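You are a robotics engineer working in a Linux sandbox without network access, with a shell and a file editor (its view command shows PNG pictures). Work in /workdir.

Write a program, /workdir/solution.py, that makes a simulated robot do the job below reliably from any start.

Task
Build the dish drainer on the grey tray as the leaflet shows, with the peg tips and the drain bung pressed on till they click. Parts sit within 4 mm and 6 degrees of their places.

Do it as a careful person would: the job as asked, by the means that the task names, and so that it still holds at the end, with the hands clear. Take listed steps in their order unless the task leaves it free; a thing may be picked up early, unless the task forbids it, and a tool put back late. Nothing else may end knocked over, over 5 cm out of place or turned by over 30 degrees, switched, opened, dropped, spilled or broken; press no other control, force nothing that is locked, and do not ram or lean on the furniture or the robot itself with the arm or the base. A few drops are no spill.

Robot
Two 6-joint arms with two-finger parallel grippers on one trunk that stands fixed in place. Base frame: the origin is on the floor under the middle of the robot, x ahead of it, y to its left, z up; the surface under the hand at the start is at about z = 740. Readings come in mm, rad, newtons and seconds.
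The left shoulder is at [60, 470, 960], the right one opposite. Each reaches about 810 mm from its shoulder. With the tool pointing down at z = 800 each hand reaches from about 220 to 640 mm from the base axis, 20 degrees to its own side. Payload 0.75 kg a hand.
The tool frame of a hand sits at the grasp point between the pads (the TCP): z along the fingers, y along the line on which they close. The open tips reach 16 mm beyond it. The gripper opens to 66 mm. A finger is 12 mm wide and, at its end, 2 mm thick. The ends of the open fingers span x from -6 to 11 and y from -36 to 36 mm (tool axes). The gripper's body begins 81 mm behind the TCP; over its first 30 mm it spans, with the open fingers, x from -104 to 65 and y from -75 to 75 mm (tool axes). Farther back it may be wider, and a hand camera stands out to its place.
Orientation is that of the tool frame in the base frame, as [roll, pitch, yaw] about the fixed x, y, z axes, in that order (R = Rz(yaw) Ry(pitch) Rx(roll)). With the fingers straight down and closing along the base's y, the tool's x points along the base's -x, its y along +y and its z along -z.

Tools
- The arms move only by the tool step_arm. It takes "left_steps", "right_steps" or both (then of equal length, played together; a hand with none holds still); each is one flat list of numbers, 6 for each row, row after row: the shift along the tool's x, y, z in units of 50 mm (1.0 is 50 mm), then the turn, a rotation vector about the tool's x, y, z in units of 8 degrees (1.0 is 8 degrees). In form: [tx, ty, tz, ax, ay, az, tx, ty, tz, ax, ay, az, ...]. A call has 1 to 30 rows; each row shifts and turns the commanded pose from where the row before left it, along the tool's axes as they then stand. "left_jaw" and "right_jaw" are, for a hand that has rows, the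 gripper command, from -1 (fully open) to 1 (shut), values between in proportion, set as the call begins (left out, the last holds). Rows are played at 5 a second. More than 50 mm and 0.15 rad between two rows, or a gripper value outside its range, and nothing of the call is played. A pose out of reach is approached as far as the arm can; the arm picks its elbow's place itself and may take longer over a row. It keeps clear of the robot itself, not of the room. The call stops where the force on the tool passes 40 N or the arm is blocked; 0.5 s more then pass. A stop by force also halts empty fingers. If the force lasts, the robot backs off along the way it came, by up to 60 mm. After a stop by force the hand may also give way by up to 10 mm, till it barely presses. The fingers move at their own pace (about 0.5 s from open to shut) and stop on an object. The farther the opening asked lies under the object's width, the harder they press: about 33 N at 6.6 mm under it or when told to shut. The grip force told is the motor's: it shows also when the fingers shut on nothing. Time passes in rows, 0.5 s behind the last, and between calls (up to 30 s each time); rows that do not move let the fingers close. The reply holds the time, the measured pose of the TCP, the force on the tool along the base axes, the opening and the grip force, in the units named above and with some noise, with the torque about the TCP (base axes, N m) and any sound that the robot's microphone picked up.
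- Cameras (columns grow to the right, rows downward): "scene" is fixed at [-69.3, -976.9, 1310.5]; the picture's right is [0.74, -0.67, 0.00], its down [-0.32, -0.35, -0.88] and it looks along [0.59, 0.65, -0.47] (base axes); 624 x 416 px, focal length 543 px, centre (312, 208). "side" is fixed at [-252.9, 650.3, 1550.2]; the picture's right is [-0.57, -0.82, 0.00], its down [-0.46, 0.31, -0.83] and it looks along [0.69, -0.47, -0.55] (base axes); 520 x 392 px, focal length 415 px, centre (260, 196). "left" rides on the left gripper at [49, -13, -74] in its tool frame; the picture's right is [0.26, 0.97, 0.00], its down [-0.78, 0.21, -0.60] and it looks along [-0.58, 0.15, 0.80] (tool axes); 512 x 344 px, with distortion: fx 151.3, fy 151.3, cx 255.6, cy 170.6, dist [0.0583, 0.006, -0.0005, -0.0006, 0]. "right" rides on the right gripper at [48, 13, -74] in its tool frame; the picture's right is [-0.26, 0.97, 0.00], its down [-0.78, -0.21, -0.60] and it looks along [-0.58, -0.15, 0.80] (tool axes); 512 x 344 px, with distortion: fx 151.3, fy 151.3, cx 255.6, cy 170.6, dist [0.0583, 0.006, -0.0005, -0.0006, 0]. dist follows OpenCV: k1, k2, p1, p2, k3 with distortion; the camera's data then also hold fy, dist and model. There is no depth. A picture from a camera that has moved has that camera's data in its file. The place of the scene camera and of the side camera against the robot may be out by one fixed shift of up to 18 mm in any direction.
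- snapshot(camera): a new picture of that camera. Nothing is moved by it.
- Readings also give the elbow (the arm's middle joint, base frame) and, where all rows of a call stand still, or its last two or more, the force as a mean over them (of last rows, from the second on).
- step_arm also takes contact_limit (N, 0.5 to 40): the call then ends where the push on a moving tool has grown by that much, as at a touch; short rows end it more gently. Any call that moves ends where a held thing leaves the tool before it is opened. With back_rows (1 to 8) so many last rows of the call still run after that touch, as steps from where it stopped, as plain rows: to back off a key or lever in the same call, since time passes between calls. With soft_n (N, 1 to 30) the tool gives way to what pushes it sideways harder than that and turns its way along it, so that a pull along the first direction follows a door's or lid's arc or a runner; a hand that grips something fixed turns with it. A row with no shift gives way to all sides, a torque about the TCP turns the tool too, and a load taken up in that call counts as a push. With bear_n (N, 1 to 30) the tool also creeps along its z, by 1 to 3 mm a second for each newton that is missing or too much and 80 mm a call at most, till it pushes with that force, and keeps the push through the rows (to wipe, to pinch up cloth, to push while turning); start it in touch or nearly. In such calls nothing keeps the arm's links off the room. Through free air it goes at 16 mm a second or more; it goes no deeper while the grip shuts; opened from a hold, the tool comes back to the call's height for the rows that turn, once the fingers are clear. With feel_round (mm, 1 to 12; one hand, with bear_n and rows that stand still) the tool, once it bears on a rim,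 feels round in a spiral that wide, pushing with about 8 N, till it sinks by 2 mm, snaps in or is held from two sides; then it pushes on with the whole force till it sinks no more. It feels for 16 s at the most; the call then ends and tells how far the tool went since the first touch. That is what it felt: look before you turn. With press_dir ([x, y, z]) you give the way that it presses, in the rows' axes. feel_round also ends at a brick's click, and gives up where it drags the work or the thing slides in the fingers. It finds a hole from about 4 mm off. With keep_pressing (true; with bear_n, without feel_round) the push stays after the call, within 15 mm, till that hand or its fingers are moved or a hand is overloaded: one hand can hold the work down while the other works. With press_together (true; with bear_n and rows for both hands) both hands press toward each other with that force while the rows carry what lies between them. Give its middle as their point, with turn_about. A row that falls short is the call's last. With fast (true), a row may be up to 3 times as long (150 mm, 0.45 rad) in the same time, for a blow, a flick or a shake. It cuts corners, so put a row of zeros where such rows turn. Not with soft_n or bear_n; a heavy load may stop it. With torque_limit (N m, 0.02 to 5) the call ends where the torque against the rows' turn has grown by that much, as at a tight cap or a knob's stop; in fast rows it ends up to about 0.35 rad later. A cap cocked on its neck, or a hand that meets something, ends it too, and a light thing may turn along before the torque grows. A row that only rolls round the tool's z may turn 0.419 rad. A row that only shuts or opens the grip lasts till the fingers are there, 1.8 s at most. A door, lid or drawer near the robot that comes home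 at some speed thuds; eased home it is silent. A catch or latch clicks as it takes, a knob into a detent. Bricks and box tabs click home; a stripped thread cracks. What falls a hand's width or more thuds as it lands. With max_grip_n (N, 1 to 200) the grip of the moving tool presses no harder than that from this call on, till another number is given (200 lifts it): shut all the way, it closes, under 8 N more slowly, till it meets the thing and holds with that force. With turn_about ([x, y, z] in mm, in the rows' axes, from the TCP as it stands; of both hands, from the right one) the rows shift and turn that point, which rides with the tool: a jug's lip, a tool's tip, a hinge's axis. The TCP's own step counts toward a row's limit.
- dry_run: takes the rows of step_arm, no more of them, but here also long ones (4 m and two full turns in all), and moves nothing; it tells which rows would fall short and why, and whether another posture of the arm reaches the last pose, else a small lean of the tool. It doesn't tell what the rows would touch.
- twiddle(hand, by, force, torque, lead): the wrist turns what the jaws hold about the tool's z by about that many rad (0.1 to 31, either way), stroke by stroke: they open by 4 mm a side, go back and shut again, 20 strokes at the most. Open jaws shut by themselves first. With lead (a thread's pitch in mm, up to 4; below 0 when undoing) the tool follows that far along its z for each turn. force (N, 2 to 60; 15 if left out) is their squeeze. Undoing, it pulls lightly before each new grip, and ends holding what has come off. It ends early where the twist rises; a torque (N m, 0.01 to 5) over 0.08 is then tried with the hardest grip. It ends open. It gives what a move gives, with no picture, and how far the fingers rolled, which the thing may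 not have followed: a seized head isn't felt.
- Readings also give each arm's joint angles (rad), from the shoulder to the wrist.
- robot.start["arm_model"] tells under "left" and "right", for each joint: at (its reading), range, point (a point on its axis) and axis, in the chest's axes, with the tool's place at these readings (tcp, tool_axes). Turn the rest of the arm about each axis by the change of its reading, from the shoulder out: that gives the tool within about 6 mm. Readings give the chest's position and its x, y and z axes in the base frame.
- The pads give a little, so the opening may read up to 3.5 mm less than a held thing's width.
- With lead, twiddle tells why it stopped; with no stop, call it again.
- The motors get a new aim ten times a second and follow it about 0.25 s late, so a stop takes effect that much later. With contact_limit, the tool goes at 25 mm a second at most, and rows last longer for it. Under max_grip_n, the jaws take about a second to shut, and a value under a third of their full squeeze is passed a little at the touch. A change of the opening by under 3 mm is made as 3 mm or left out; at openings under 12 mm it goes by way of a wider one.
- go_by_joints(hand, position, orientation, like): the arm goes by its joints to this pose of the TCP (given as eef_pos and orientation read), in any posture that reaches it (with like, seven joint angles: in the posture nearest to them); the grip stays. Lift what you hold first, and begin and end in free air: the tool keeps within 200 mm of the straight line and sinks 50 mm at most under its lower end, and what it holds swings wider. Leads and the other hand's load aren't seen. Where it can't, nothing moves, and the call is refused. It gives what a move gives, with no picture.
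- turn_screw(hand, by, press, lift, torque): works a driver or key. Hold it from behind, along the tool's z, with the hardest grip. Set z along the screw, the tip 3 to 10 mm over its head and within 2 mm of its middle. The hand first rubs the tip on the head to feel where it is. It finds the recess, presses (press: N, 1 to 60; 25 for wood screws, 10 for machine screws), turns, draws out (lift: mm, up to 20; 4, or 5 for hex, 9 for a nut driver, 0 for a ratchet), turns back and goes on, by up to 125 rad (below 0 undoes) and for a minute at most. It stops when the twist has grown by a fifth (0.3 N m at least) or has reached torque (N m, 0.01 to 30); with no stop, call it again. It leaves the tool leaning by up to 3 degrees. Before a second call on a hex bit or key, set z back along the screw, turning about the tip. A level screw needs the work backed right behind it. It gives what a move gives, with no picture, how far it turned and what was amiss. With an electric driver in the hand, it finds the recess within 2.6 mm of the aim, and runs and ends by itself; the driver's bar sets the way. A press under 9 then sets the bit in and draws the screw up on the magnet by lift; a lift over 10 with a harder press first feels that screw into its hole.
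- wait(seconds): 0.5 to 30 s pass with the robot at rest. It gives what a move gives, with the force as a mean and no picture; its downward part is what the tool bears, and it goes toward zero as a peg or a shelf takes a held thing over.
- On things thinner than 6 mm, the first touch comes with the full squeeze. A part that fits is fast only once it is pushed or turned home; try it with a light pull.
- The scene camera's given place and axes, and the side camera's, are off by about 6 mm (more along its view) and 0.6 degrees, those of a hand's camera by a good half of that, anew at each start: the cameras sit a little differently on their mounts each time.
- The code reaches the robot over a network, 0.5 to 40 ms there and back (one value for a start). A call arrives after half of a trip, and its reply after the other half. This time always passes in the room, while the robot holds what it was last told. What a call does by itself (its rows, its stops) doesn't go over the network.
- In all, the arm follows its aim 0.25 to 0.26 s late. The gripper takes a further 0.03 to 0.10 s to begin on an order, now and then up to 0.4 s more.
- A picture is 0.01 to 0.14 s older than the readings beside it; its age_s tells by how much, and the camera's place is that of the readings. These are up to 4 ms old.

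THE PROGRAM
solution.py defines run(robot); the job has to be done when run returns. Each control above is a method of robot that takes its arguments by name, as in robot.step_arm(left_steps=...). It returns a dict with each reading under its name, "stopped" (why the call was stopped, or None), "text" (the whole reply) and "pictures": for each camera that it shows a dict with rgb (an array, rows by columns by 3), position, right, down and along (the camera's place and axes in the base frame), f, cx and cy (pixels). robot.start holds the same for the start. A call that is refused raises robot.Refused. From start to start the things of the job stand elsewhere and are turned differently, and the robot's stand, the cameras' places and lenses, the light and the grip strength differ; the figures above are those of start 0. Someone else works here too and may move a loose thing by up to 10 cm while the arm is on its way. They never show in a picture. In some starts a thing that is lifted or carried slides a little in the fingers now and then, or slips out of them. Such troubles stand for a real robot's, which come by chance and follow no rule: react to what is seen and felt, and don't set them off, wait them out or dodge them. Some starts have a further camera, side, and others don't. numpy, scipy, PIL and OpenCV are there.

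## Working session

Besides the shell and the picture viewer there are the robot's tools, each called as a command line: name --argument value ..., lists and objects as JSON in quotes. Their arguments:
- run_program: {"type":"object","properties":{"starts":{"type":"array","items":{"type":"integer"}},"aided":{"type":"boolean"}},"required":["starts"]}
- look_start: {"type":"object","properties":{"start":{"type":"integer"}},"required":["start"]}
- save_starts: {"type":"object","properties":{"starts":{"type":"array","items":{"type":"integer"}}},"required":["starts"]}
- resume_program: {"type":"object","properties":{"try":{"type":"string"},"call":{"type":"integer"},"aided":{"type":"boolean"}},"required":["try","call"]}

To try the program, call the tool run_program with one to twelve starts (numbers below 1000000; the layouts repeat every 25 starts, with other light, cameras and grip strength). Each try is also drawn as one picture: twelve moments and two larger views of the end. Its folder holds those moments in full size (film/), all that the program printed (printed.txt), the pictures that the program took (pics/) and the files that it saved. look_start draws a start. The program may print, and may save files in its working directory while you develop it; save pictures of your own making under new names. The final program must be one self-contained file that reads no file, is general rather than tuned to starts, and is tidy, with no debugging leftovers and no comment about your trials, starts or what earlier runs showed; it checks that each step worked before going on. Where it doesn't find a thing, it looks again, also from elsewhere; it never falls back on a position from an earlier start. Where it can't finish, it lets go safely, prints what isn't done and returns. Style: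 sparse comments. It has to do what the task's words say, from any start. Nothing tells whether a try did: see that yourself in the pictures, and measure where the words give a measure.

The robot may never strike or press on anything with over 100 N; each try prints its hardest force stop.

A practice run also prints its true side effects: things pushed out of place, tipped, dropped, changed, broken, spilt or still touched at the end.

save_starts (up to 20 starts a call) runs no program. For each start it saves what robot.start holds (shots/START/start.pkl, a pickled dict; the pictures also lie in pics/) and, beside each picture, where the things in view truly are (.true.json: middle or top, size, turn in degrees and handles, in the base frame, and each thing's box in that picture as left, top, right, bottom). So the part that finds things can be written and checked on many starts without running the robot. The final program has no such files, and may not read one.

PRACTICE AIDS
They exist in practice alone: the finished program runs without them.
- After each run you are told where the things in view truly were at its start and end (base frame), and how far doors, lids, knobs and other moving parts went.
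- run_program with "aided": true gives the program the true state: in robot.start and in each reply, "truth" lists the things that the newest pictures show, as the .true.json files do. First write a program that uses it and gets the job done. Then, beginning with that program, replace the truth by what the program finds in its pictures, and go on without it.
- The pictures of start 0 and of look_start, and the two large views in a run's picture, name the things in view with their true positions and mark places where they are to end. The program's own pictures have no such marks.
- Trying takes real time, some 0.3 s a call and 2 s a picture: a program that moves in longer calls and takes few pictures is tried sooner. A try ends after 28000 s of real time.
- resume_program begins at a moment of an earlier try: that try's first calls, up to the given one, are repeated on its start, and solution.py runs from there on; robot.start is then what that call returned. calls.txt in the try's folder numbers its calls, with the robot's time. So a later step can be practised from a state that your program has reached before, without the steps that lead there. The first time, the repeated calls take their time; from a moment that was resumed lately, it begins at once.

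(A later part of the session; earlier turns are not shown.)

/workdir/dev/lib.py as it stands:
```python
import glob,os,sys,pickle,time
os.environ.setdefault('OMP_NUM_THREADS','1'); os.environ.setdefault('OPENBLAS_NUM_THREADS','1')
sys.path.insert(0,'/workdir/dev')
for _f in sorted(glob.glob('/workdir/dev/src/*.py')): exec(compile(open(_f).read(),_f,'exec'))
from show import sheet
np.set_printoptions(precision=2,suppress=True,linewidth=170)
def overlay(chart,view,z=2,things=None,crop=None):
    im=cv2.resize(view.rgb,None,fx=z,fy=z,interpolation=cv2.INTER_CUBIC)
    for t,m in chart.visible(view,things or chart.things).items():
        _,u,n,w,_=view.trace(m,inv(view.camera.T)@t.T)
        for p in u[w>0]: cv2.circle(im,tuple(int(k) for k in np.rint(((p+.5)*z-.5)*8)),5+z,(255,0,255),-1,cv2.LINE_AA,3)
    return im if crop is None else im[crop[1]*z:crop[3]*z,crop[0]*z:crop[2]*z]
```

```bash
cd /workdir; cat dev/src/c_vision.py; cat dev/exp/e3.py dev/exp/log.py
```

```text
SWELL = 0.3  # pixels by which blur and light can make a thing look stouter or slimmer
USUAL = {'mat': 0.78, 'holder': 0.72, 'tray': 0.66, 'hoop rail': 0.78, 'peg rail': 0.78, 'hoop': 0.54, 'peg': 0.58,
         'tip': 0.72, 'bung': 0.6, 'cup': 0.7, 'strainer': 0.6, 'finger+': 0.8, 'finger-': 0.8}


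def outline(marks, eye, up):
    """Where the marks lie as seen from the eye, their outward directions, their tints and how plainly they face it."""
    points, along, radius = marks[:, :3], marks[:, 3:6], marks[:, 12]
    sight = eye[..., None, :] - points
    across = sight - along * dot(sight, along)[..., None]
    slants = np.array([dot(unit(sight), marks[:, k:k + 3]) for k in (6, 9)])
    first, second = slants > 0.04
    plain = np.where((slants > 0.04) & (slants < 0.15), 0.3, 1).prod(0)
    lean, across = np.minimum(radius / np.maximum(norm(across), 1e-6), 1)[..., None], unit(across)
    points = points + radius[:, None] * (across * lean + cross(along, across) * np.sqrt(1 - lean ** 2))
    along = np.where((first | (radius > 0))[..., None], along, -along)
    tint = np.where(first & second, marks[:, 14], marks[:, 15]).astype(int)
    light = first * (up @ marks[:, 6:9].T) - second * (up @ marks[:, 9:12].T)
    tint = np.where(tint == LIT, BRIGHT * (light > 0.4) + DARK * (light < -0.4), tint)
    tint[(tint == PALE) & (np.abs(light) < 0.7)] = WARM
    return points, along, tint, plain * (first | second | ((radius > 0) & (lean[..., 0] < 0.85)))


def hidden(eye, points, things):
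    """Which points have a solid between them and the eye."""
    far = norm(points - eye)
    rays = (points - eye) / far[:, None]
    result = np.zeros(len(points), bool)
    rods = [np.zeros((0, 8))]
    if not len(points):
        return result
    for thing in things:
        T, grow = thing.T, thing.margin
        for planes in thing.shape.hulls:
            normals = planes[:, :3] @ T[:3, :3].T
            height = normals @ (eye - T[:3, 3]) + planes[:, 3] - grow
            rate = normals @ rays.T + 1e-9
            meets = -height[:, None] / rate
            enter = np.where(rate < 0, meets, 0).max(0)
            result |= (enter < np.where(rate > 0, meets, 1e9).min(0)) & (enter < far - 0.5)
        own = thing.shape.rods
        if len(own):
            rods.append(np.hstack([carry(T, own[:, :3]), carry(T, own[:, 3:6]), own[:, 6:] * (1, 0) + grow]))
    rods = np.vstack(rods)
    length, axis = norm(rods[:, 3:6] - rods[:, :3]), unit(rods[:, 3:6] - rods[:, :3])
    height = dot(eye - rods[:, :3], axis)
    aside = eye - rods[:, :3] - axis * height[:, None]
    rate, b = rays @ axis.T + 1e-9, rays @ aside.T
    a = 1 - rate * rate + 1e-9
    root = b * b - a * (dot(aside, aside) - rods[:, 6] ** 2)
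    i, j = np.nonzero(root > 0)
    a, b, root = a[i, j], b[i, j], np.sqrt(root[i, j])
    ends = np.array([-rods[j, 7] - height[j], length[j] + rods[j, 7] - height[j]]) / rate[i, j]
    enter, leave = np.maximum((-b - root) / a, ends.min(0)), np.minimum((root - b) / a, ends.max(0))
    result[i[(enter < leave) & (leave > 0) & (enter < far[i] - 0.5)]] = True
    return result


def edge_strength(change, tint):
    """From 0 to 1: how much a relative change of colour, going outward, is like the expected edge."""
    size = np.sqrt(np.abs(2 * dot(change, change) - 5 * dot(change, TINTS[BRIGHT]) ** 2))
    agrees = np.clip(0.5 - dot(change, TINTS[tint]) / (0.25 * size + 0.004), 0.1, 1)
    return size ** 2 / (size ** 2 + 0.035 ** 2) * np.where(tint == ANY, np.float32(0.8), agrees)


@functools.lru_cache(4)
def smoothed(view):
    return cv2.GaussianBlur(view.rgb.astype(np.float32), (0, 0), 0.55)


@functools.lru_cache(4)
def slopes(view, blur):
    soft = cv2.GaussianBlur(np.log(smoothed(view) + 40), (0, 0), blur)
    return [cv2.Sobel(soft, cv2.CV_32F, i, 1 - i, ksize=1, scale=0.2 + 0.25 * blur) for i in (1, 0)]


class View:
    """One picture; its camera is a frame of the map."""

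    def __init__(self, picture, camera):
        self.camera, self.rgb = camera, picture['rgb']
        self.focal = np.array([picture['f'], picture.get('fy', picture['f'])])
        self.centre = np.array([picture['cx'], picture['cy']])
        self.lens = np.array(picture.get('dist', np.zeros(5)), float)
        self.clear = np.pad(np.ones(np.subtract(self.rgb.shape[:2], 6), np.uint8), 3)
        self.fingers, self.blockers = [], []

    def frozen(self, ground, explained):
        """The same picture, with the camera fixed to the ground and with the fingers and the explained pixels struck out."""
        result = copy.copy(self)
        result.camera, result.clear = Fixture(ground, self.camera.T), self.clear.copy()
        result.fingers = [placed(finger.kind, finger.T, finger.margin) for finger in self.fingers]
        result.clear[tuple(explained.round().astype(int).T[::-1])] = 0
        for finger in self.fingers:
            for corners in finger.shape.corners:
                points = carry(inv(self.camera.T) @ finger.T, (corners[:, None] + corners).reshape(-1, 3) / 2)
                outline_pixels = cv2.convexHull(self.project(points[points[:, 2] > 5]).clip(-999, 999).astype(np.int32))
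                cv2.fillConvexPoly(result.clear, outline_pixels, 0)
        result.clear = cv2.erode(result.clear, np.ones((7, 7), np.uint8))
        return result

    def project(self, points):
        """Pixels of points given in the camera's frame."""
        depth = np.maximum(points[..., 2], 1e-3)
        x, y = np.clip(points[..., 0] / depth, -4, 4), np.clip(points[..., 1] / depth, -4, 4)
        r = x * x + y * y
        k1, k2, p1, p2, _ = self.lens.tolist()
        gain = 1 + r * (k1 + r * k2) + 2 * p1 * y + 2 * p2 * x
        (fx, fy), (cx, cy) = self.focal.tolist(), self.centre.tolist()
        return np.stack([(x * gain + p2 * r) * fx + cx, (y * gain + p1 * r) * fy + cy], -1)

    def contains(self, pixels):
        found = cv2.remap(self.clear, np.array(pixels, np.float32, ndmin=3), None, cv2.INTER_NEAREST) if pixels.size else np.zeros(0)
        return found.reshape(pixels.shape[:-1]) > 0

    def trace(self, marks, relative):
        """Marks of a thing at poses relative to the camera: points, pixels, outward normals, weights and tints."""
        eye = -dot(np.swapaxes(relative[..., :3, :3], -1, -2), relative[..., None, :3, 3])
        points, along, tint, facing = outline(marks, eye, self.camera.T[2, :3] @ relative[..., :3, :3])
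        seen = carry(relative, points)
        pixels = self.project(seen)
        step = (self.project(carry(relative, points + along * 0.1)) - pixels) * 10
        weight = np.minimum(norm(step) * marks[:, 13] / 3, 1) * facing * (self.contains(pixels) & (seen[..., 2] > 8))
        return seen, pixels, unit(step)[..., ::-1] * [-1, 1], weight, tint

    def pushes(self, seen, pixels, normals):
        """How far outward the marks move in the picture for a shift along each of the camera's axes."""
        return np.stack([dot(self.project(seen + axis * 0.05) - pixels, normals) / 0.05 for axis in np.eye(3)], 1)

    def nearest_edges(self, pixels, normals, tint, spread):
        """For each mark: how far outward the likeliest edge lies, and its strength."""
        reach = np.ceil(2.5 * spread.max()) + 1
        steps = np.arange(-reach, reach + 0.1, 0.5)
        grid = pixels[:, None] + normals[:, None] * steps[:, None]
        sideways = (normals[:, ::-1] * [-0.9, 0.9])[:, None]
        profile = sum(cv2.remap(smoothed(self), (grid + k * sideways).astype(np.float32), None, cv2.INTER_CUBIC,
                                borderMode=cv2.BORDER_REPLICATE) for k in (-1, 0, 1)) / 3
        change, steps = profile[:, 2:] - profile[:, :-2], steps[1:-1]
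        size = norm(change)
        worth = edge_strength(change / (profile[:, 1:-1] + 40), tint[:, None])
        worth[:, 1:-1] *= (size[:, 1:-1] >= size[:, :-2]) & (size[:, 1:-1] > size[:, 2:])
        best = np.argmax((worth * np.exp(-0.5 * (steps / spread[:, None]) ** 2))[:, 1:-1], axis=1) + 1
        rows = np.arange(len(best))
        a, b, c = (size[rows, best + k] for k in (-1, 0, 1))
        return steps[best] + 0.25 * np.clip((a - c) / np.minimum(a - 2 * b + c, -1e-6), -1, 1), worth[rows, best]

    def response(self, pixels, normals, tint, blur):
        """Edge strength right at the pixels, in the picture blurred so far."""
        gx, gy = (cv2.remap(g, pixels.astype(np.float32), None, cv2.INTER_LINEAR) for g in slopes(self, blur))
        nx, ny = normals[..., :1].astype(np.float32), normals[..., 1:].astype(np.float32)
        across, along = gx * nx + gy * ny, gx * ny - gy * nx
        return edge_strength(across, tint) / (1 + 4 * dot(along, along) / (dot(across, across) + 1e-9))

    def darkness(self, thing):
        """From 0 to 1: how much of a thing's inside is far darker than the picture's bright parts."""
        shape = thing.shape
        pixels = self.project(carry(inv(self.camera.T) @ thing.T, blend_points(shape.middle, shape.probes[:, :3], 0.5)))
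        inner = cv2.remap(smoothed(self), np.float32([pixels]), None, cv2.INTER_LINEAR, borderMode=cv2.BORDER_REPLICATE).max(-1)
        return np.clip(4 - 5 * inner / np.percentile(self.rgb[:120:4, ::4].max(-1), 80), 0, 1).mean()

    def votes(self, kind, T, shifts, blur):
        """The summed edge strength of a thing at pose T, for each shift, and how much of it showed."""
        back, shape = inv(self.camera.T), SHAPES[kind]
        seen, pixels, normals, weight, tint = self.trace(shape.marks[::2], back @ T)
        shown = (weight > 0) & ~hidden(0 * EZ, seen, [placed(kind, back @ T, -0.3)])
        if not shown.any():
            return np.zeros(len(shifts)), 0
        centre = carry(T, shape.middle)
        moves = self.project(carry(back, centre + shifts)) - self.project(carry(back, centre))
        return self.response(pixels[shown] + moves[:, None], normals[shown], tint[shown], blur) @ weight[shown], weight[shown].sum()


class Fixture:
    """A pose that goes with a frame and has no errors of its own."""

    def __init__(self, parent, T):
        self.parent, self.local, self.twists = parent, inv(parent.T) @ T, parent.twists

    @property
    def T(self):
        return self.parent.T @ self.local


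class Frame:
    """A pose in a parent frame, with six error states in the map: shifts and turns about a pivot."""
    shape, margin = None, -0.3

    def __init__(self, chart, parent, local, sigma):
        self.chart, self.states = chart, chart.allot(6)
        self.attach(parent, local, sigma)

    def attach(self, parent, local, sigma, pivot=None):
        self.parent, self.local = parent, local
        self.pivot = np.zeros(3) if pivot is None else carry(inv(local), np.asarray(pivot, float))
        self.chart.reset(self.states, sigma)

    @property
    def T(self):
        return self.local if self.parent is None else self.parent.T @ self.local

    def twists(self):
        """The frame's twist in the world for each state of the map."""
        if self.parent is None:
            result, axes = np.zeros((6, len(self.chart.cov))), np.eye(3)
        else:
            result, axes = self.parent.twists(), self.parent.T[:3, :3].T
        result[:3, self.states[:3]] = axes.T
        result[:, self.states[3:]] = screw(axes, carry(self.T, self.pivot))
        return result

    def correct(self, change):
        move = spin(change[3:], carry(self.local, self.pivot))
        move[:3, 3] += change[:3]
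        self.local = move @ self.local

    def loosen(self, sigma):
        self.chart.cov[self.states, self.states] += np.square(sigma)


class Thing(Frame):
    def __init__(self, chart, kind, parent, local, sigma):
        super().__init__(chart, parent, local, sigma)
        self.kind, self.shape = kind, SHAPES[kind]
        self.match = self.shown = 0
        self.lost, self.level = False, 1
        chart.things.append(self)


class Chart:
    """The map: frames, their joint covariance, and how a picture corrects them."""

    def __init__(self):
        self.cov, self.owners, self.things = np.zeros((0, 0)), [], []
        self.random = np.random.default_rng(0)

    def allot(self, count):
        first = len(self.cov)
        self.cov = np.pad(self.cov, (0, count))
        return np.arange(first, first + count)

    def reset(self, states, sigma):
        self.cov[states, :] = self.cov[:, states] = 0
        self.cov[states, states] = np.square(sigma)

    def shift(self, change):
        for owner in self.owners + self.things:
            if change[owner.states].any():
                owner.correct(change[owner.states])

    def save(self):
        return self.cov.copy(), [(owner, dict(vars(owner))) for owner in self.owners + self.things]

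    def restore(self, saved):
        self.cov = saved[0].copy()
        for owner, values in saved[1]:
            vars(owner).update(values)

    def register(self, view, things, good=0.85, least=0.62, tries=3):
        """Fits things whose common place in the picture is unsure; keeps the best of some tries, if any will do."""
        before = best = self.save()
        for attempt in range(tries + 1):
            self.restore(before)
            self.fit(view, things, self.search(view, things, 700 * attempt) if attempt else None, (4, 3, 2, 1.5, 1.2, 1, 1))
            if quality(things) > least:
                best, least = self.save(), quality(things) + 0.02
            if least > good:
                break
        self.restore(best)
        return best is not before

    def relative_twists(self, view, thing):
        """How the thing moves in the camera's frame with each state."""
        back = inv(view.camera.T)
        adjoint = np.zeros((6, 6))
        adjoint[:3, :3] = adjoint[3:, 3:] = back[:3, :3]
        adjoint[:3, 3:] = cross(back[:3, 3], back[:3, :3].T).T
        return adjoint @ (thing.twists() - view.camera.twists())

    def visible(self, view, things):
        """For each thing, the marks that should show."""
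        camera = view.camera.T
        traces = [view.trace(t.shape.marks, inv(camera) @ t.T) for t in things]
        points = np.vstack([tr[0][tr[3] > 0] for tr in traces])
        owner = np.concatenate([np.full((tr[3] > 0).sum(), t.margin > 0) for t, tr in zip(things, traces)])
        covered = np.zeros(len(points), bool)
        solid = [t for t in self.things if t.margin < 0 and (t in things or not t.lost)]
        covered[~owner] = hidden(camera[:3, 3], carry(camera, points[~owner]), solid + view.fingers + view.blockers)
        covered[owner] = hidden(camera[:3, 3], carry(camera, points[owner]), solid)
        result, first = {}, 0
        for thing, tr in zip(things, traces):
            marks = thing.shape.marks[tr[3] > 0]
            result[thing], first = marks[~covered[first:first + len(marks)]], first + len(marks)
        return result

    def search(self, view, things, count=1200):
        """Moves the things together to where their edges agree best, as far as their uncertainty allows."""
        camera = inv(view.camera.T)
        traces = [view.trace(m, camera @ t.T) for t, m in self.visible(view, things).items()]
        seen, pixels, normals, weight, tint = (np.concatenate(x) for x in zip(*traces))
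        if len(seen) < 12 or weight.sum() < 3:
            return
        pick = self.random.choice(len(seen), min(160, (weight > 0).sum()), replace=False, p=weight / weight.sum())
        twists, middle = self.relative_twists(view, things[0]), seen[pick].mean(0)
        twists[:3] += cross(twists[3:].T, middle).T
        cov = twists @ self.cov @ twists.T + np.diag([1e-4] * 3 + [1e-9] * 3)
        root = np.linalg.cholesky(cov)

        def place(draws):
            moves = draws @ root.T
            return view.project(carry(np.float32(pose(moves[:, :3] + middle, moves[:, 3:])), np.float32(seen[pick] - middle)))

        draws = self.random.normal(size=(count, 6))
        spread = np.median(norm(place(draws[:30]) - pixels[pick]))
        for blur in (5, 3.5, 2.4, 1.6, 1.1, 0.8, 0.8):
            if blur > max(0.6 * spread, 1.1):
                continue
            at = place(draws)
            score = np.where(view.contains(at), view.response(at, normals[pick], tint[pick], blur), 0.25).mean(1)
            best = draws[np.argsort(0.004 * dot(draws, draws) - score)[:count // 40]]
            parents = best[self.random.integers(len(best), size=(2, count // 2))]
            draws = parents[0] + self.random.normal(size=(count // 2, 1)) * 0.25 * (parents[1] - parents[0])
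            draws += self.random.normal(size=draws.shape) * self.random.uniform(0.2, 1.5, (len(draws), 1)) * min(blur / spread, 0.6)
            draws[:len(best)] = best
        moved = self.cov @ twists.T @ np.linalg.solve(cov, root @ best[0])
        self.shift(moved)
        return moved

    def fit(self, view, things=None, moved=None, spreads=(2.5, 2, 1.5, 1.2, 1, 1), keep=True):
        """Corrects the map by the picture's edges. Each thing is told how much of it showed and matched."""
        things = self.things if things is None else things
        moved = np.zeros(len(self.cov)) if moved is None else moved
        for turn, spread in enumerate(spreads):
            if turn in (0, len(spreads) - 2):
                for thing in things:
                    thing.match = thing.shown = 0
                shown = {t: m for t, m in self.visible(view, things).items() if len(m) > 5}
                if not shown:
                    return
                twists = np.array([self.relative_twists(view, t) for t in shown])
                active = np.flatnonzero(twists.any(axis=(0, 1)))
                twists, size, cov = twists[..., active], len(active), self.cov[:, active]
            camera = inv(view.camera.T)
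            traces = [view.trace(m, camera @ t.T) for t, m in shown.items()]
            seen, pixels, normals, weight, tint = (np.concatenate(x) for x in zip(*traces))
            gap, strength = view.nearest_edges(pixels, normals, tint, np.full(len(pixels), spread))
            push = view.pushes(seen, pixels, normals)
            rows = np.hstack([push, cross(seen, push)])
            ends = np.cumsum([0] + [len(m) for m in shown.values()])
            change = np.zeros(len(moved))
            for _ in range(2):
                info, pull = np.zeros((size, size)), np.zeros(size)
                for thing, A, a, b in zip(shown, twists, ends, ends[1:]):
                    J, w = rows[a:b], weight[a:b]
                    miss = gap[a:b] - J @ (A @ change[active])
                    thing.shown, ways = w.sum(), w[:, None] * shown[thing][:, 3:6] ** 2
                    ways *= (ways.sum(0) + 3) ** -0.5
                    thing.match = (strength[a:b] * np.exp(-(miss / 0.9) ** 2)) @ ways.sum(1) / max(ways.sum(), 1e-6)
                    w = w * strength[a:b] / (1 + (miss / (0.7 * spread)) ** 2) ** 2 / 0.8 ** 2
                    weighted = (J - w @ J / (w.sum() + SWELL ** -2)).T * w
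                    own = weighted @ J
                    slack = np.hstack([np.eye(6, 3) * 0.15, screw(np.eye(3), seen[a:b].mean(0)) * 0.001])
                    damp = inv(np.eye(6) + own @ slack @ slack.T)
                    info += A.T @ (damp @ own) @ A
                    pull += A.T @ (damp @ weighted @ gap[a:b])
                shrink = np.eye(size) + info @ cov[active]
                change = cov @ np.linalg.solve(shrink, pull + info @ moved[active]) - moved
            self.shift(change)
            moved = moved + change
        if keep:
            drop = cov @ np.linalg.solve(shrink, info) @ cov.T
            self.cov = self.cov - (drop + drop.T) / 2


def moved_marks(marks, T):
    result = marks.copy()
    result[:, :3] = carry(T, marks[:, :3])
    result[:, 3:12] = (marks[:, 3:12].reshape(-1, 3, 3) @ T[:3, :3].T).reshape(-1, 9)
    return result


def quality(things):
    """How well the things matched, where 1 is usual."""
    return sum(t.match * t.shown / (USUAL[t.kind] * t.level) for t in things) / (sum(t.shown for t in things) + 3)
class Stop(Exception): pass
def run(robot):
    tap=Tap(robot); w=Builder(tap); t0=time.time(); S=[]
    def trace(*a):
        tap.note(*map(plain,a))
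        if a[0]=='setback': S.append(a[1])
        if a[0] in('setback','plan') and (len(S)>=7 or tap.n>1150 or time.time()-t0>2900): raise Stop
    w.trace=trace
    try: w.build(); w.finish()
    except Stop: print('stopped early')
    except Exception as e:
        import traceback; tap.note('error',traceback.format_exc()); print('ERR',repr(e))
    tap.note('end',state(w)); tap.dump(); print('done',sum(s.part is not None for s in w.steps),'setbacks',len(S),'calls',tap.n,'cpu',round(time.process_time()),'wall',round(time.time()-t0))
import pickle, time
cv2.setNumThreads(1)
class Tap:
    """Wraps the robot and records all."""
    def __init__(s,robot): s.r=robot; s.start=robot.start; s.log=[]; s.n=s.pics=0; s.Refused=robot.Refused
    def __getattr__(s,name):
        def f(**k):
            s.n+=1
            try: r=getattr(s.r,name)(**k)
            except s.Refused as e: s.log.append(('refused',s.n,name,k,str(e))); raise
            c=dict(r); c.pop('truth',None)
            if c.get('pictures'):
                c['pictures']={n:{**p,'rgb':s.pics} for n,p in c['pictures'].items()}; s.pics+=1
            s.log.append(('call',s.n,name,k,c)); return r
        return f
    def note(s,*a): s.log.append(('note',s.n)+a)
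    def dump(s): pickle.dump((s.start,s.log),open('log.pkl','wb'))
def state(w):
    return dict(things=[(t.kind,t.T,t.match,t.shown) for t in w.things],lost=[t.lost for t in w.things],cpu=time.process_time(),arms={a.hand:dict(T=a.T,q=a.q,bias=a.bias,camera=a.camera.T,aim=a.aim,width=a.width,held=None if a.held is None else w.things.index(a.held)) for a in w.arms})
def plain(x):
    if isinstance(x,Arm): return x.hand
    if isinstance(x,SimpleNamespace): return {k:plain(v) for k,v in vars(x).items()}
    return x
_look=Mover.look
def look(s,arm,*u):
    v=_look(s,arm,*u); s.robot.note('look',arm.hand,state(s),[s.things.index(t) for t in u]); return v
Mover.look=look
_find=World.find
def find(s,t,m,*a):
    q=_find(s,t,m,*a); s.robot.note('find',t.kind,s.things.index(t),q,t.T,len(m.views)); return q
World.find=find
Builder.trace=lambda s,*a: s.robot.note(*map(plain,a))
```

```bash
cd /workdir/dev; ls ../runs | grep -E "^01[345]" | tr '\n' ' '; echo; cat h20.py; python h20.py bung $(ls ../runs | grep -E "^01[345]_start" | sed 's/_start/_/') 2>&1 | cut -c1-220 | tail -30; cat ed.py; cat fake.py | head -80
```

```text
013_start76 013_start79 013_start85 013_start87 013_start92 013_start93 013_start96 013_start98 014_start103 014_start106 014_start108 014_start110 014_start112 014_start118 014_start121 014_start123 015_start125 015_start131 015_start135 015_start136 015_start138 015_start141 015_start143 015_start145 015_start146 015_start149 
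# caps: stop heights of the last try, push heights, outcome
import sys; sys.path.insert(0,'/workdir/dev')
from lib import *
kind=sys.argv[1]
for run in sys.argv[2:]:
    if not os.path.exists(run+'/log.pkl'): continue
    s,log=pickle.load(open(run+'/log.pkl','rb')); cur=None
    for l in log:
        if l[0]!='note': continue
        if l[2]=='look': st=l[4]
        if l[2]=='plan': cur=l[3]==kind and 'stop' not in l[4]; arm=l[4]['arm']; tries=[]; P=[]
        if not cur: continue
        if l[2]=='near': tries.append([l[3]]); A=st['arms'][arm]; Tt=st['things'][A['held']][1] if A['held'] is not None else None
        if l[2]=='down' and tries: tries[-1].append(l[4])
        if l[2]=='push': P.append((l[4][2],'snap' in l[-1]))
        if l[2] in('released','setback'):
            if tries and Tt is not None:
                ray=unit(Tt[:3,3]-A['camera'][:3,3]); el=np.degrees(np.arcsin(-ray[2])); lean=np.degrees(np.arccos(-A['T'][2,2]))
                print(run[5:8],run[14:],l[1],arm[0],f'el{el:.0f} lean{lean:.0f}',[round(float(t[-1][2]),1) for t in tries if len(t)>1],'|',*[f"{z:.1f}{'*'*c}" for z,c in P],l[3][-9:] if l[2]=='setback' else '')
            cur=None
def sub(f,a,b):
    import glob
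    p=f if '/' in f else glob.glob('/workdir/dev/src/'+f+'*.py')[0]; s=open(p).read(); assert s.count(a)==1,(f,s.count(a),a); open(p,'w').write(s.replace(a,b))
"""Logic test: perfect arms, no vision. python dev/fake.py starts..."""
import sys; sys.path.insert(0,'/workdir/dev')
from lib import *
import json
SAG*=0; FRICTION*=0; LOAD_FRICTION*=0; GIVE*=0.1
NAME={'drainer tray':'tray','cutlery cup':'cup','lift out strainer':'strainer','peg tip':'tip'}
class Refused(Exception): pass
class Fake:
    Refused=Refused
    def __init__(s,st):
        s.start=pickle.load(open(f'/workdir/shots/{st}/start.pkl','rb')); s.L={h:Links(s.start,h) for h in('left','right')}
        s.q={h:s.L[h].angles(s.start,h) for h in s.L}; s.w={h:66. for h in s.L}; s.expect={}; s.n=0; s.rows=0
    def snapshot(s,camera): return s.start
    def reply(s):
        r=dict(stopped=None,text=''); s.n+=1
        for h in s.L:
            T=s.L[h].tool(s.q[h]); r[h+'_eef_pos']=T[:3,3]; r[h+'_orientation']=Rotation.from_matrix(T[:3,:3]).as_euler('xyz')
            r[h+'_joint angles']=np.insert(s.q[h]*s.L[h].signs,2,0); r[h+'_width']=s.w[h]; r[h+'_ft_force']=[0,0,0]
        return r
    def go_by_joints(s,hand,position,orientation,like):
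        s.q[hand]=np.array(like)[JOINTS]*s.L[hand].signs; return s.reply()
    def step_arm(s,**k):
        for h in s.L:
            if h+'_steps' in k:
                T=s.L[h].tool(s.q[h]); rows=np.reshape(k[h+'_steps'],(-1,6)); s.rows+=len(rows)
                assert len(rows)<=30 and norm(rows[:,:3]).max()<=1 and norm(rows[:,3:]).max()*8*DEG<=.15
                for r in rows: T=T@pose(r[:3]*50,r[3:]*8*DEG)
                s.q[h]=s.L[h].solve(T)
                if h+'_jaw' in k: o=(1-k[h+'_jaw'])*33; s.w[h]=o if o>1 else s.expect[h]
        return s.reply()
def truth(st):
    T={}
    for f in glob.glob(f'/workdir/shots/{st}/pics/*.true.json'):
        d=json.load(open(f)); d=d if isinstance(d,list) else d.get('things',d)
        for t in d: T[(t['name'],tuple(np.round(t['centre'])))]=t
    return list(T.values())
FOUND=pickle.load(open('/workdir/dev/found.pkl','rb')) if os.path.exists('/workdir/dev/found.pkl') else {}
class B(Builder):
    def survey(w):
        T=truth(w.st); H=[t for t in T if t['name']=='plate hoop']
        w.mat=Thing(w,'mat',None,pose((*np.mean([t['centre'] for t in H],0)[:2],750),EZ*(H[0]['yaw']+90)*DEG),[1]*6); w.holder=Thing(w,'holder',w.mat,pose(),[1]*6)
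        for kind,slots in (('hoop',HOOP_SLOTS),('peg',PEG_SLOTS)):
            for S in slots: Thing(w,kind,w.holder,S,[1]*6)
        add=lambda k,X: Thing(w,k,w.mat,inv(w.mat.T)@X,[1]*6)
        if w.st%25 in FOUND:
            for k,X in FOUND[w.st%25]: add(k,X)
        else:
            for t in T:
                k=NAME.get(t['name'],t['name'])
                if k in LOOSE or k=='tray':
                    add(k,w.top_outward(k,pose(t['centre'],EZ*t['yaw']*DEG)@pose(turn=EX*t['tilt']*DEG)@pose(-SHAPES[k].middle)))
            for p in ((-230,100,0),(-200,20,0))[:3-len(w.parts('tip'))]: Thing(w,'tip',w.mat,pose(p),[1]*6)
            Thing(w,'bung',w.mat,pose((-235,-640,0)),[1]*6)
        w.tray=w.parts('tray')[0]
    def look(w,arm,*u):
        for t in w.things: t.match,t.shown=.8,50
    def freeze(w,v): pass
    def locate(w,t): t.lost=False; return True
    def close_on(w,arm,thing,grip,rel): w.robot.expect[arm.hand]=grip.width; super().close_on(arm,thing,grip,rel)
    def trace(w,*a):
        if a[0]=='push': w.clicks+=1
        if a[0]=='side': w.out.append(f'({a[1]:.1f}'+(f' e{a[2][1]} d{a[2][2]} s{a[3]:.1f})' if a[2:] else ')'))
        if a[0]=='plan':
            p=a[2]; g=p.grip; w.out.append(a[1][0]+('r' if 'rail' in a[1] else '')+':'+f"{p.arm.hand[0].upper()}{'>' if hasattr(p,'passing') else '_' if hasattr(p,'stop') else ''}{p.cost:.0f}")
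        if a[0]=='setback':
            w.out.append('['+a[1]+']')
            if sum(o[0]=='[' for o in w.out)>3: raise KeyError
if __name__=='__main__':
    for st in map(int,sys.argv[1:]):
        r=Fake(st); w=B(r); w.st=st; w.out=[]; t0=time.time()
        try: w.build(); w.finish()
        except KeyError: pass
        print(st,*w.out,'pending',len(w.review()),'calls',r.n,'rows',r.rows,f'{time.time()-t0:.0f}s',flush=True)
```

```bash
cd /workdir; python dev/h20.py bung runs/01[345]_start* 2>&1 | cut -c1-200 | tail -24; echo; python dev/h20.py tip runs/01[45]_start* 2>&1 | cut -c1-200 | tail -44; nproc
```

```text
013 79 816 r el70 lean47 [5.7] | 5.1 3.1 -0.6* 
013 85 782 r el87 lean28 [8.6, 6.7, 8.1, 9.2, 5.9, 8.4, 9.1, 6.4] | not go in
013 85 844 r el74 lean13 [6.2, 5.5] | 5.1 4.4 3.2 -0.2* 
013 92 728 r el78 lean16 [6.6, 5.8] | 5.1 3.6 -0.3* 
013 96 815 r el73 lean10 [6.5, 6.5, 7.0, 3.3] | 
013 98 889 r el76 lean14 [9.4, 5.9, 8.1, 9.6, 9.6, 11.0, 11.4, 11.5] | not go in
013 98 992 r el74 lean11 [8.5, 7.5, 8.1, 8.9, 8.7, 8.9, 9.2, 9.2] | not go in
013 98 1096 r el78 lean16 [6.6, 6.8, 10.3, 11.7, 11.7, 12.6, 12.3, 11.8] | not go in
013 98 1202 r el76 lean13 [8.0, 7.1, 7.6, 9.0, 8.3, 11.0, 11.2, 11.6] | not go in
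014 103 919 r el71 lean47 [5.2] | 4.2 3.5 2.2 1.3 -1.8* 
014 106 1009 r el60 lean2 [5.9] | 5.3 4.4 1.5 1.1 0.7 0.5 not click
014 106 1060 r el60 lean1 [5.4] | 5.2 4.9 4.9 4.5 1.1 -0.2 not click
014 106 1111 r el61 lean1 [3.8] | 3.5 2.3 1.9 -1.4* 
014 112 659 r el63 lean0 [5.7] | 4.9 4.0 3.5 0.5* 
014 123 995 r el66 lean3 [6.8] | 4.7 3.1 0.5* 
015 125 928 r el65 lean2 [8.1, 6.9] | 6.2 5.1 4.3 0.7* 
015 131 1117 r el64 lean2 [6.5] | 5.9 4.2 2.5 -0.0* 
015 136 974 r el74 lean14 [7.4, 6.1] | 5.4 3.7 -0.5* 
015 141 1155 r el64 lean1 [7.3, 7.0] | 6.7 5.5 4.6 1.6* 
015 143 796 r el80 lean18 [9.1, 8.7, 8.6, 7.7, 9.7, 10.4, 11.6, 11.9] | not go in
015 145 809 r el65 lean2 [8.6, 6.0] | 5.0 4.3 0.8* 

014 103 768 r el64 lean0 [6.5] | 3.9 2.1 -2.4* 
014 103 808 r el51 lean13 [9.8] | 9.4 8.1 5.9 1.9 1.4 0.9 not click
014 103 860 r el64 lean1 [6.6] | 3.9 2.4 -2.3* 
014 106 893 r el49 lean14 [7.2] | 3.9 -0.6* 
014 106 937 r el35 lean29 [11.5, 9.1] | 5.2 3.3 -1.2* 
014 106 971 r el81 lean30 [6.5] | 4.0 2.0 -2.3* 
014 108 934 r el35 lean29 [10.5, 9.2] | 4.7 2.9 -1.7* 
014 108 966 r el35 lean30 [8.3] | 4.0 1.7 -2.6* 
014 110 1076 r el52 lean13 [12.0, 12.4, 8.2] | 6.9 5.7 1.1* 
014 110 1108 r el64 lean1 [5.1] | 4.3 -0.5* 
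014 110 1143 r el64 lean1 [5.6] | 4.4 3.2 -1.2* 
014 112 557 r el63 lean1 [6.3] | 3.8 -1.0* 
014 112 590 r el49 lean14 [7.2] | 4.2 2.6 -2.1* 
014 112 626 r el85 lean31 [6.9] | 4.2 2.6 -1.8* 
014 118 712 l el-8 lean73 [10.6, 11.5, 11.5, 13.7, 11.3, 10.4, 10.5, 13.2] | not go in
014 121 870 r el35 lean30 [11.2, 9.2] | 5.1 3.3 -1.3* 
014 121 949 r el21 lean44 [11.5, 10.4, 11.5, 13.2, 13.0, 13.5, 13.6, 13.6] | not go in
014 121 1033 r el34 lean30 [11.3, 9.2] | 5.3 3.4 -1.4* 
014 121 1114 r el19 lean45 [11.2, 11.3, 13.4, 11.5, 13.6, 10.3, 11.4, 13.3] | not go in
014 121 1210 r el19 lean45 [11.3, 11.3, 11.3, 13.1, 13.6, 13.7, 10.1, 13.7] | not go in
014 123 865 r el62 lean1 [7.0] | 3.7 2.9 -1.8* 
014 123 905 r el48 lean14 [11.4, 8.7] | 4.9 3.1 -1.4* 
014 123 939 r el49 lean13 [8.3] | 5.2 3.2 -1.6* 
015 125 806 r el72 lean14 [10.9, 6.2] | 3.6 1.8 -2.5* 
015 125 849 r el60 lean1 [8.8] | 5.1 3.5 -1.3* 
015 125 887 r el79 lean20 [8.9] | 5.4 3.4 -0.8* 
015 131 993 r el45 lean18 [7.1] | 3.8 1.8 -2.7* 
015 131 1031 r el81 lean30 [8.6] | 5.5 3.1 -1.0* 
015 131 1073 l el71 lean48 [8.9] | 4.7 2.7 -1.8* 
015 135 1023 r el79 lean19 [9.7] | 6.2 4.6 0.1* 
015 135 1076 r el62 lean2 [10.6, 9.2] | 8.8 7.5 2.2 1.9 1.7 -0.4 not click
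015 135 1143 r el62 lean2 [-2.1] | -12.2 not click
015 136 813 r el50 lean13 [8.8] | 4.9 3.4 -1.5* 
015 136 851 r el76 lean46 [8.5] | 4.3 2.4 -2.3* 
015 136 918 r el74 lean15 [5.5] | 4.2 2.7 -1.7* 
015 141 1028 r el55 lean6 [6.2] | 3.5 -1.1* 
015 141 1066 r el58 lean4 [9.0] | 5.6 3.8 -0.5* 
015 141 1109 r el73 lean12 [8.3] | 5.5 4.1 -0.6* 
015 143 628 r el82 lean32 [5.4] | 4.1 2.9 -1.5* 
015 143 668 r el74 lean43 [5.3] | 3.7 -1.0* 
015 143 706 r el65 lean2 [8.5] | 5.6 3.9 -0.3* 
015 145 677 r el58 lean1 [4.9] | 4.9 4.2 -0.3* 
015 145 715 r el61 lean0 [9.2] | 5.7 4.1 -0.3* 
015 145 758 r el74 lean16 [8.3] | 5.9 4.0 -0.3* 
2
```

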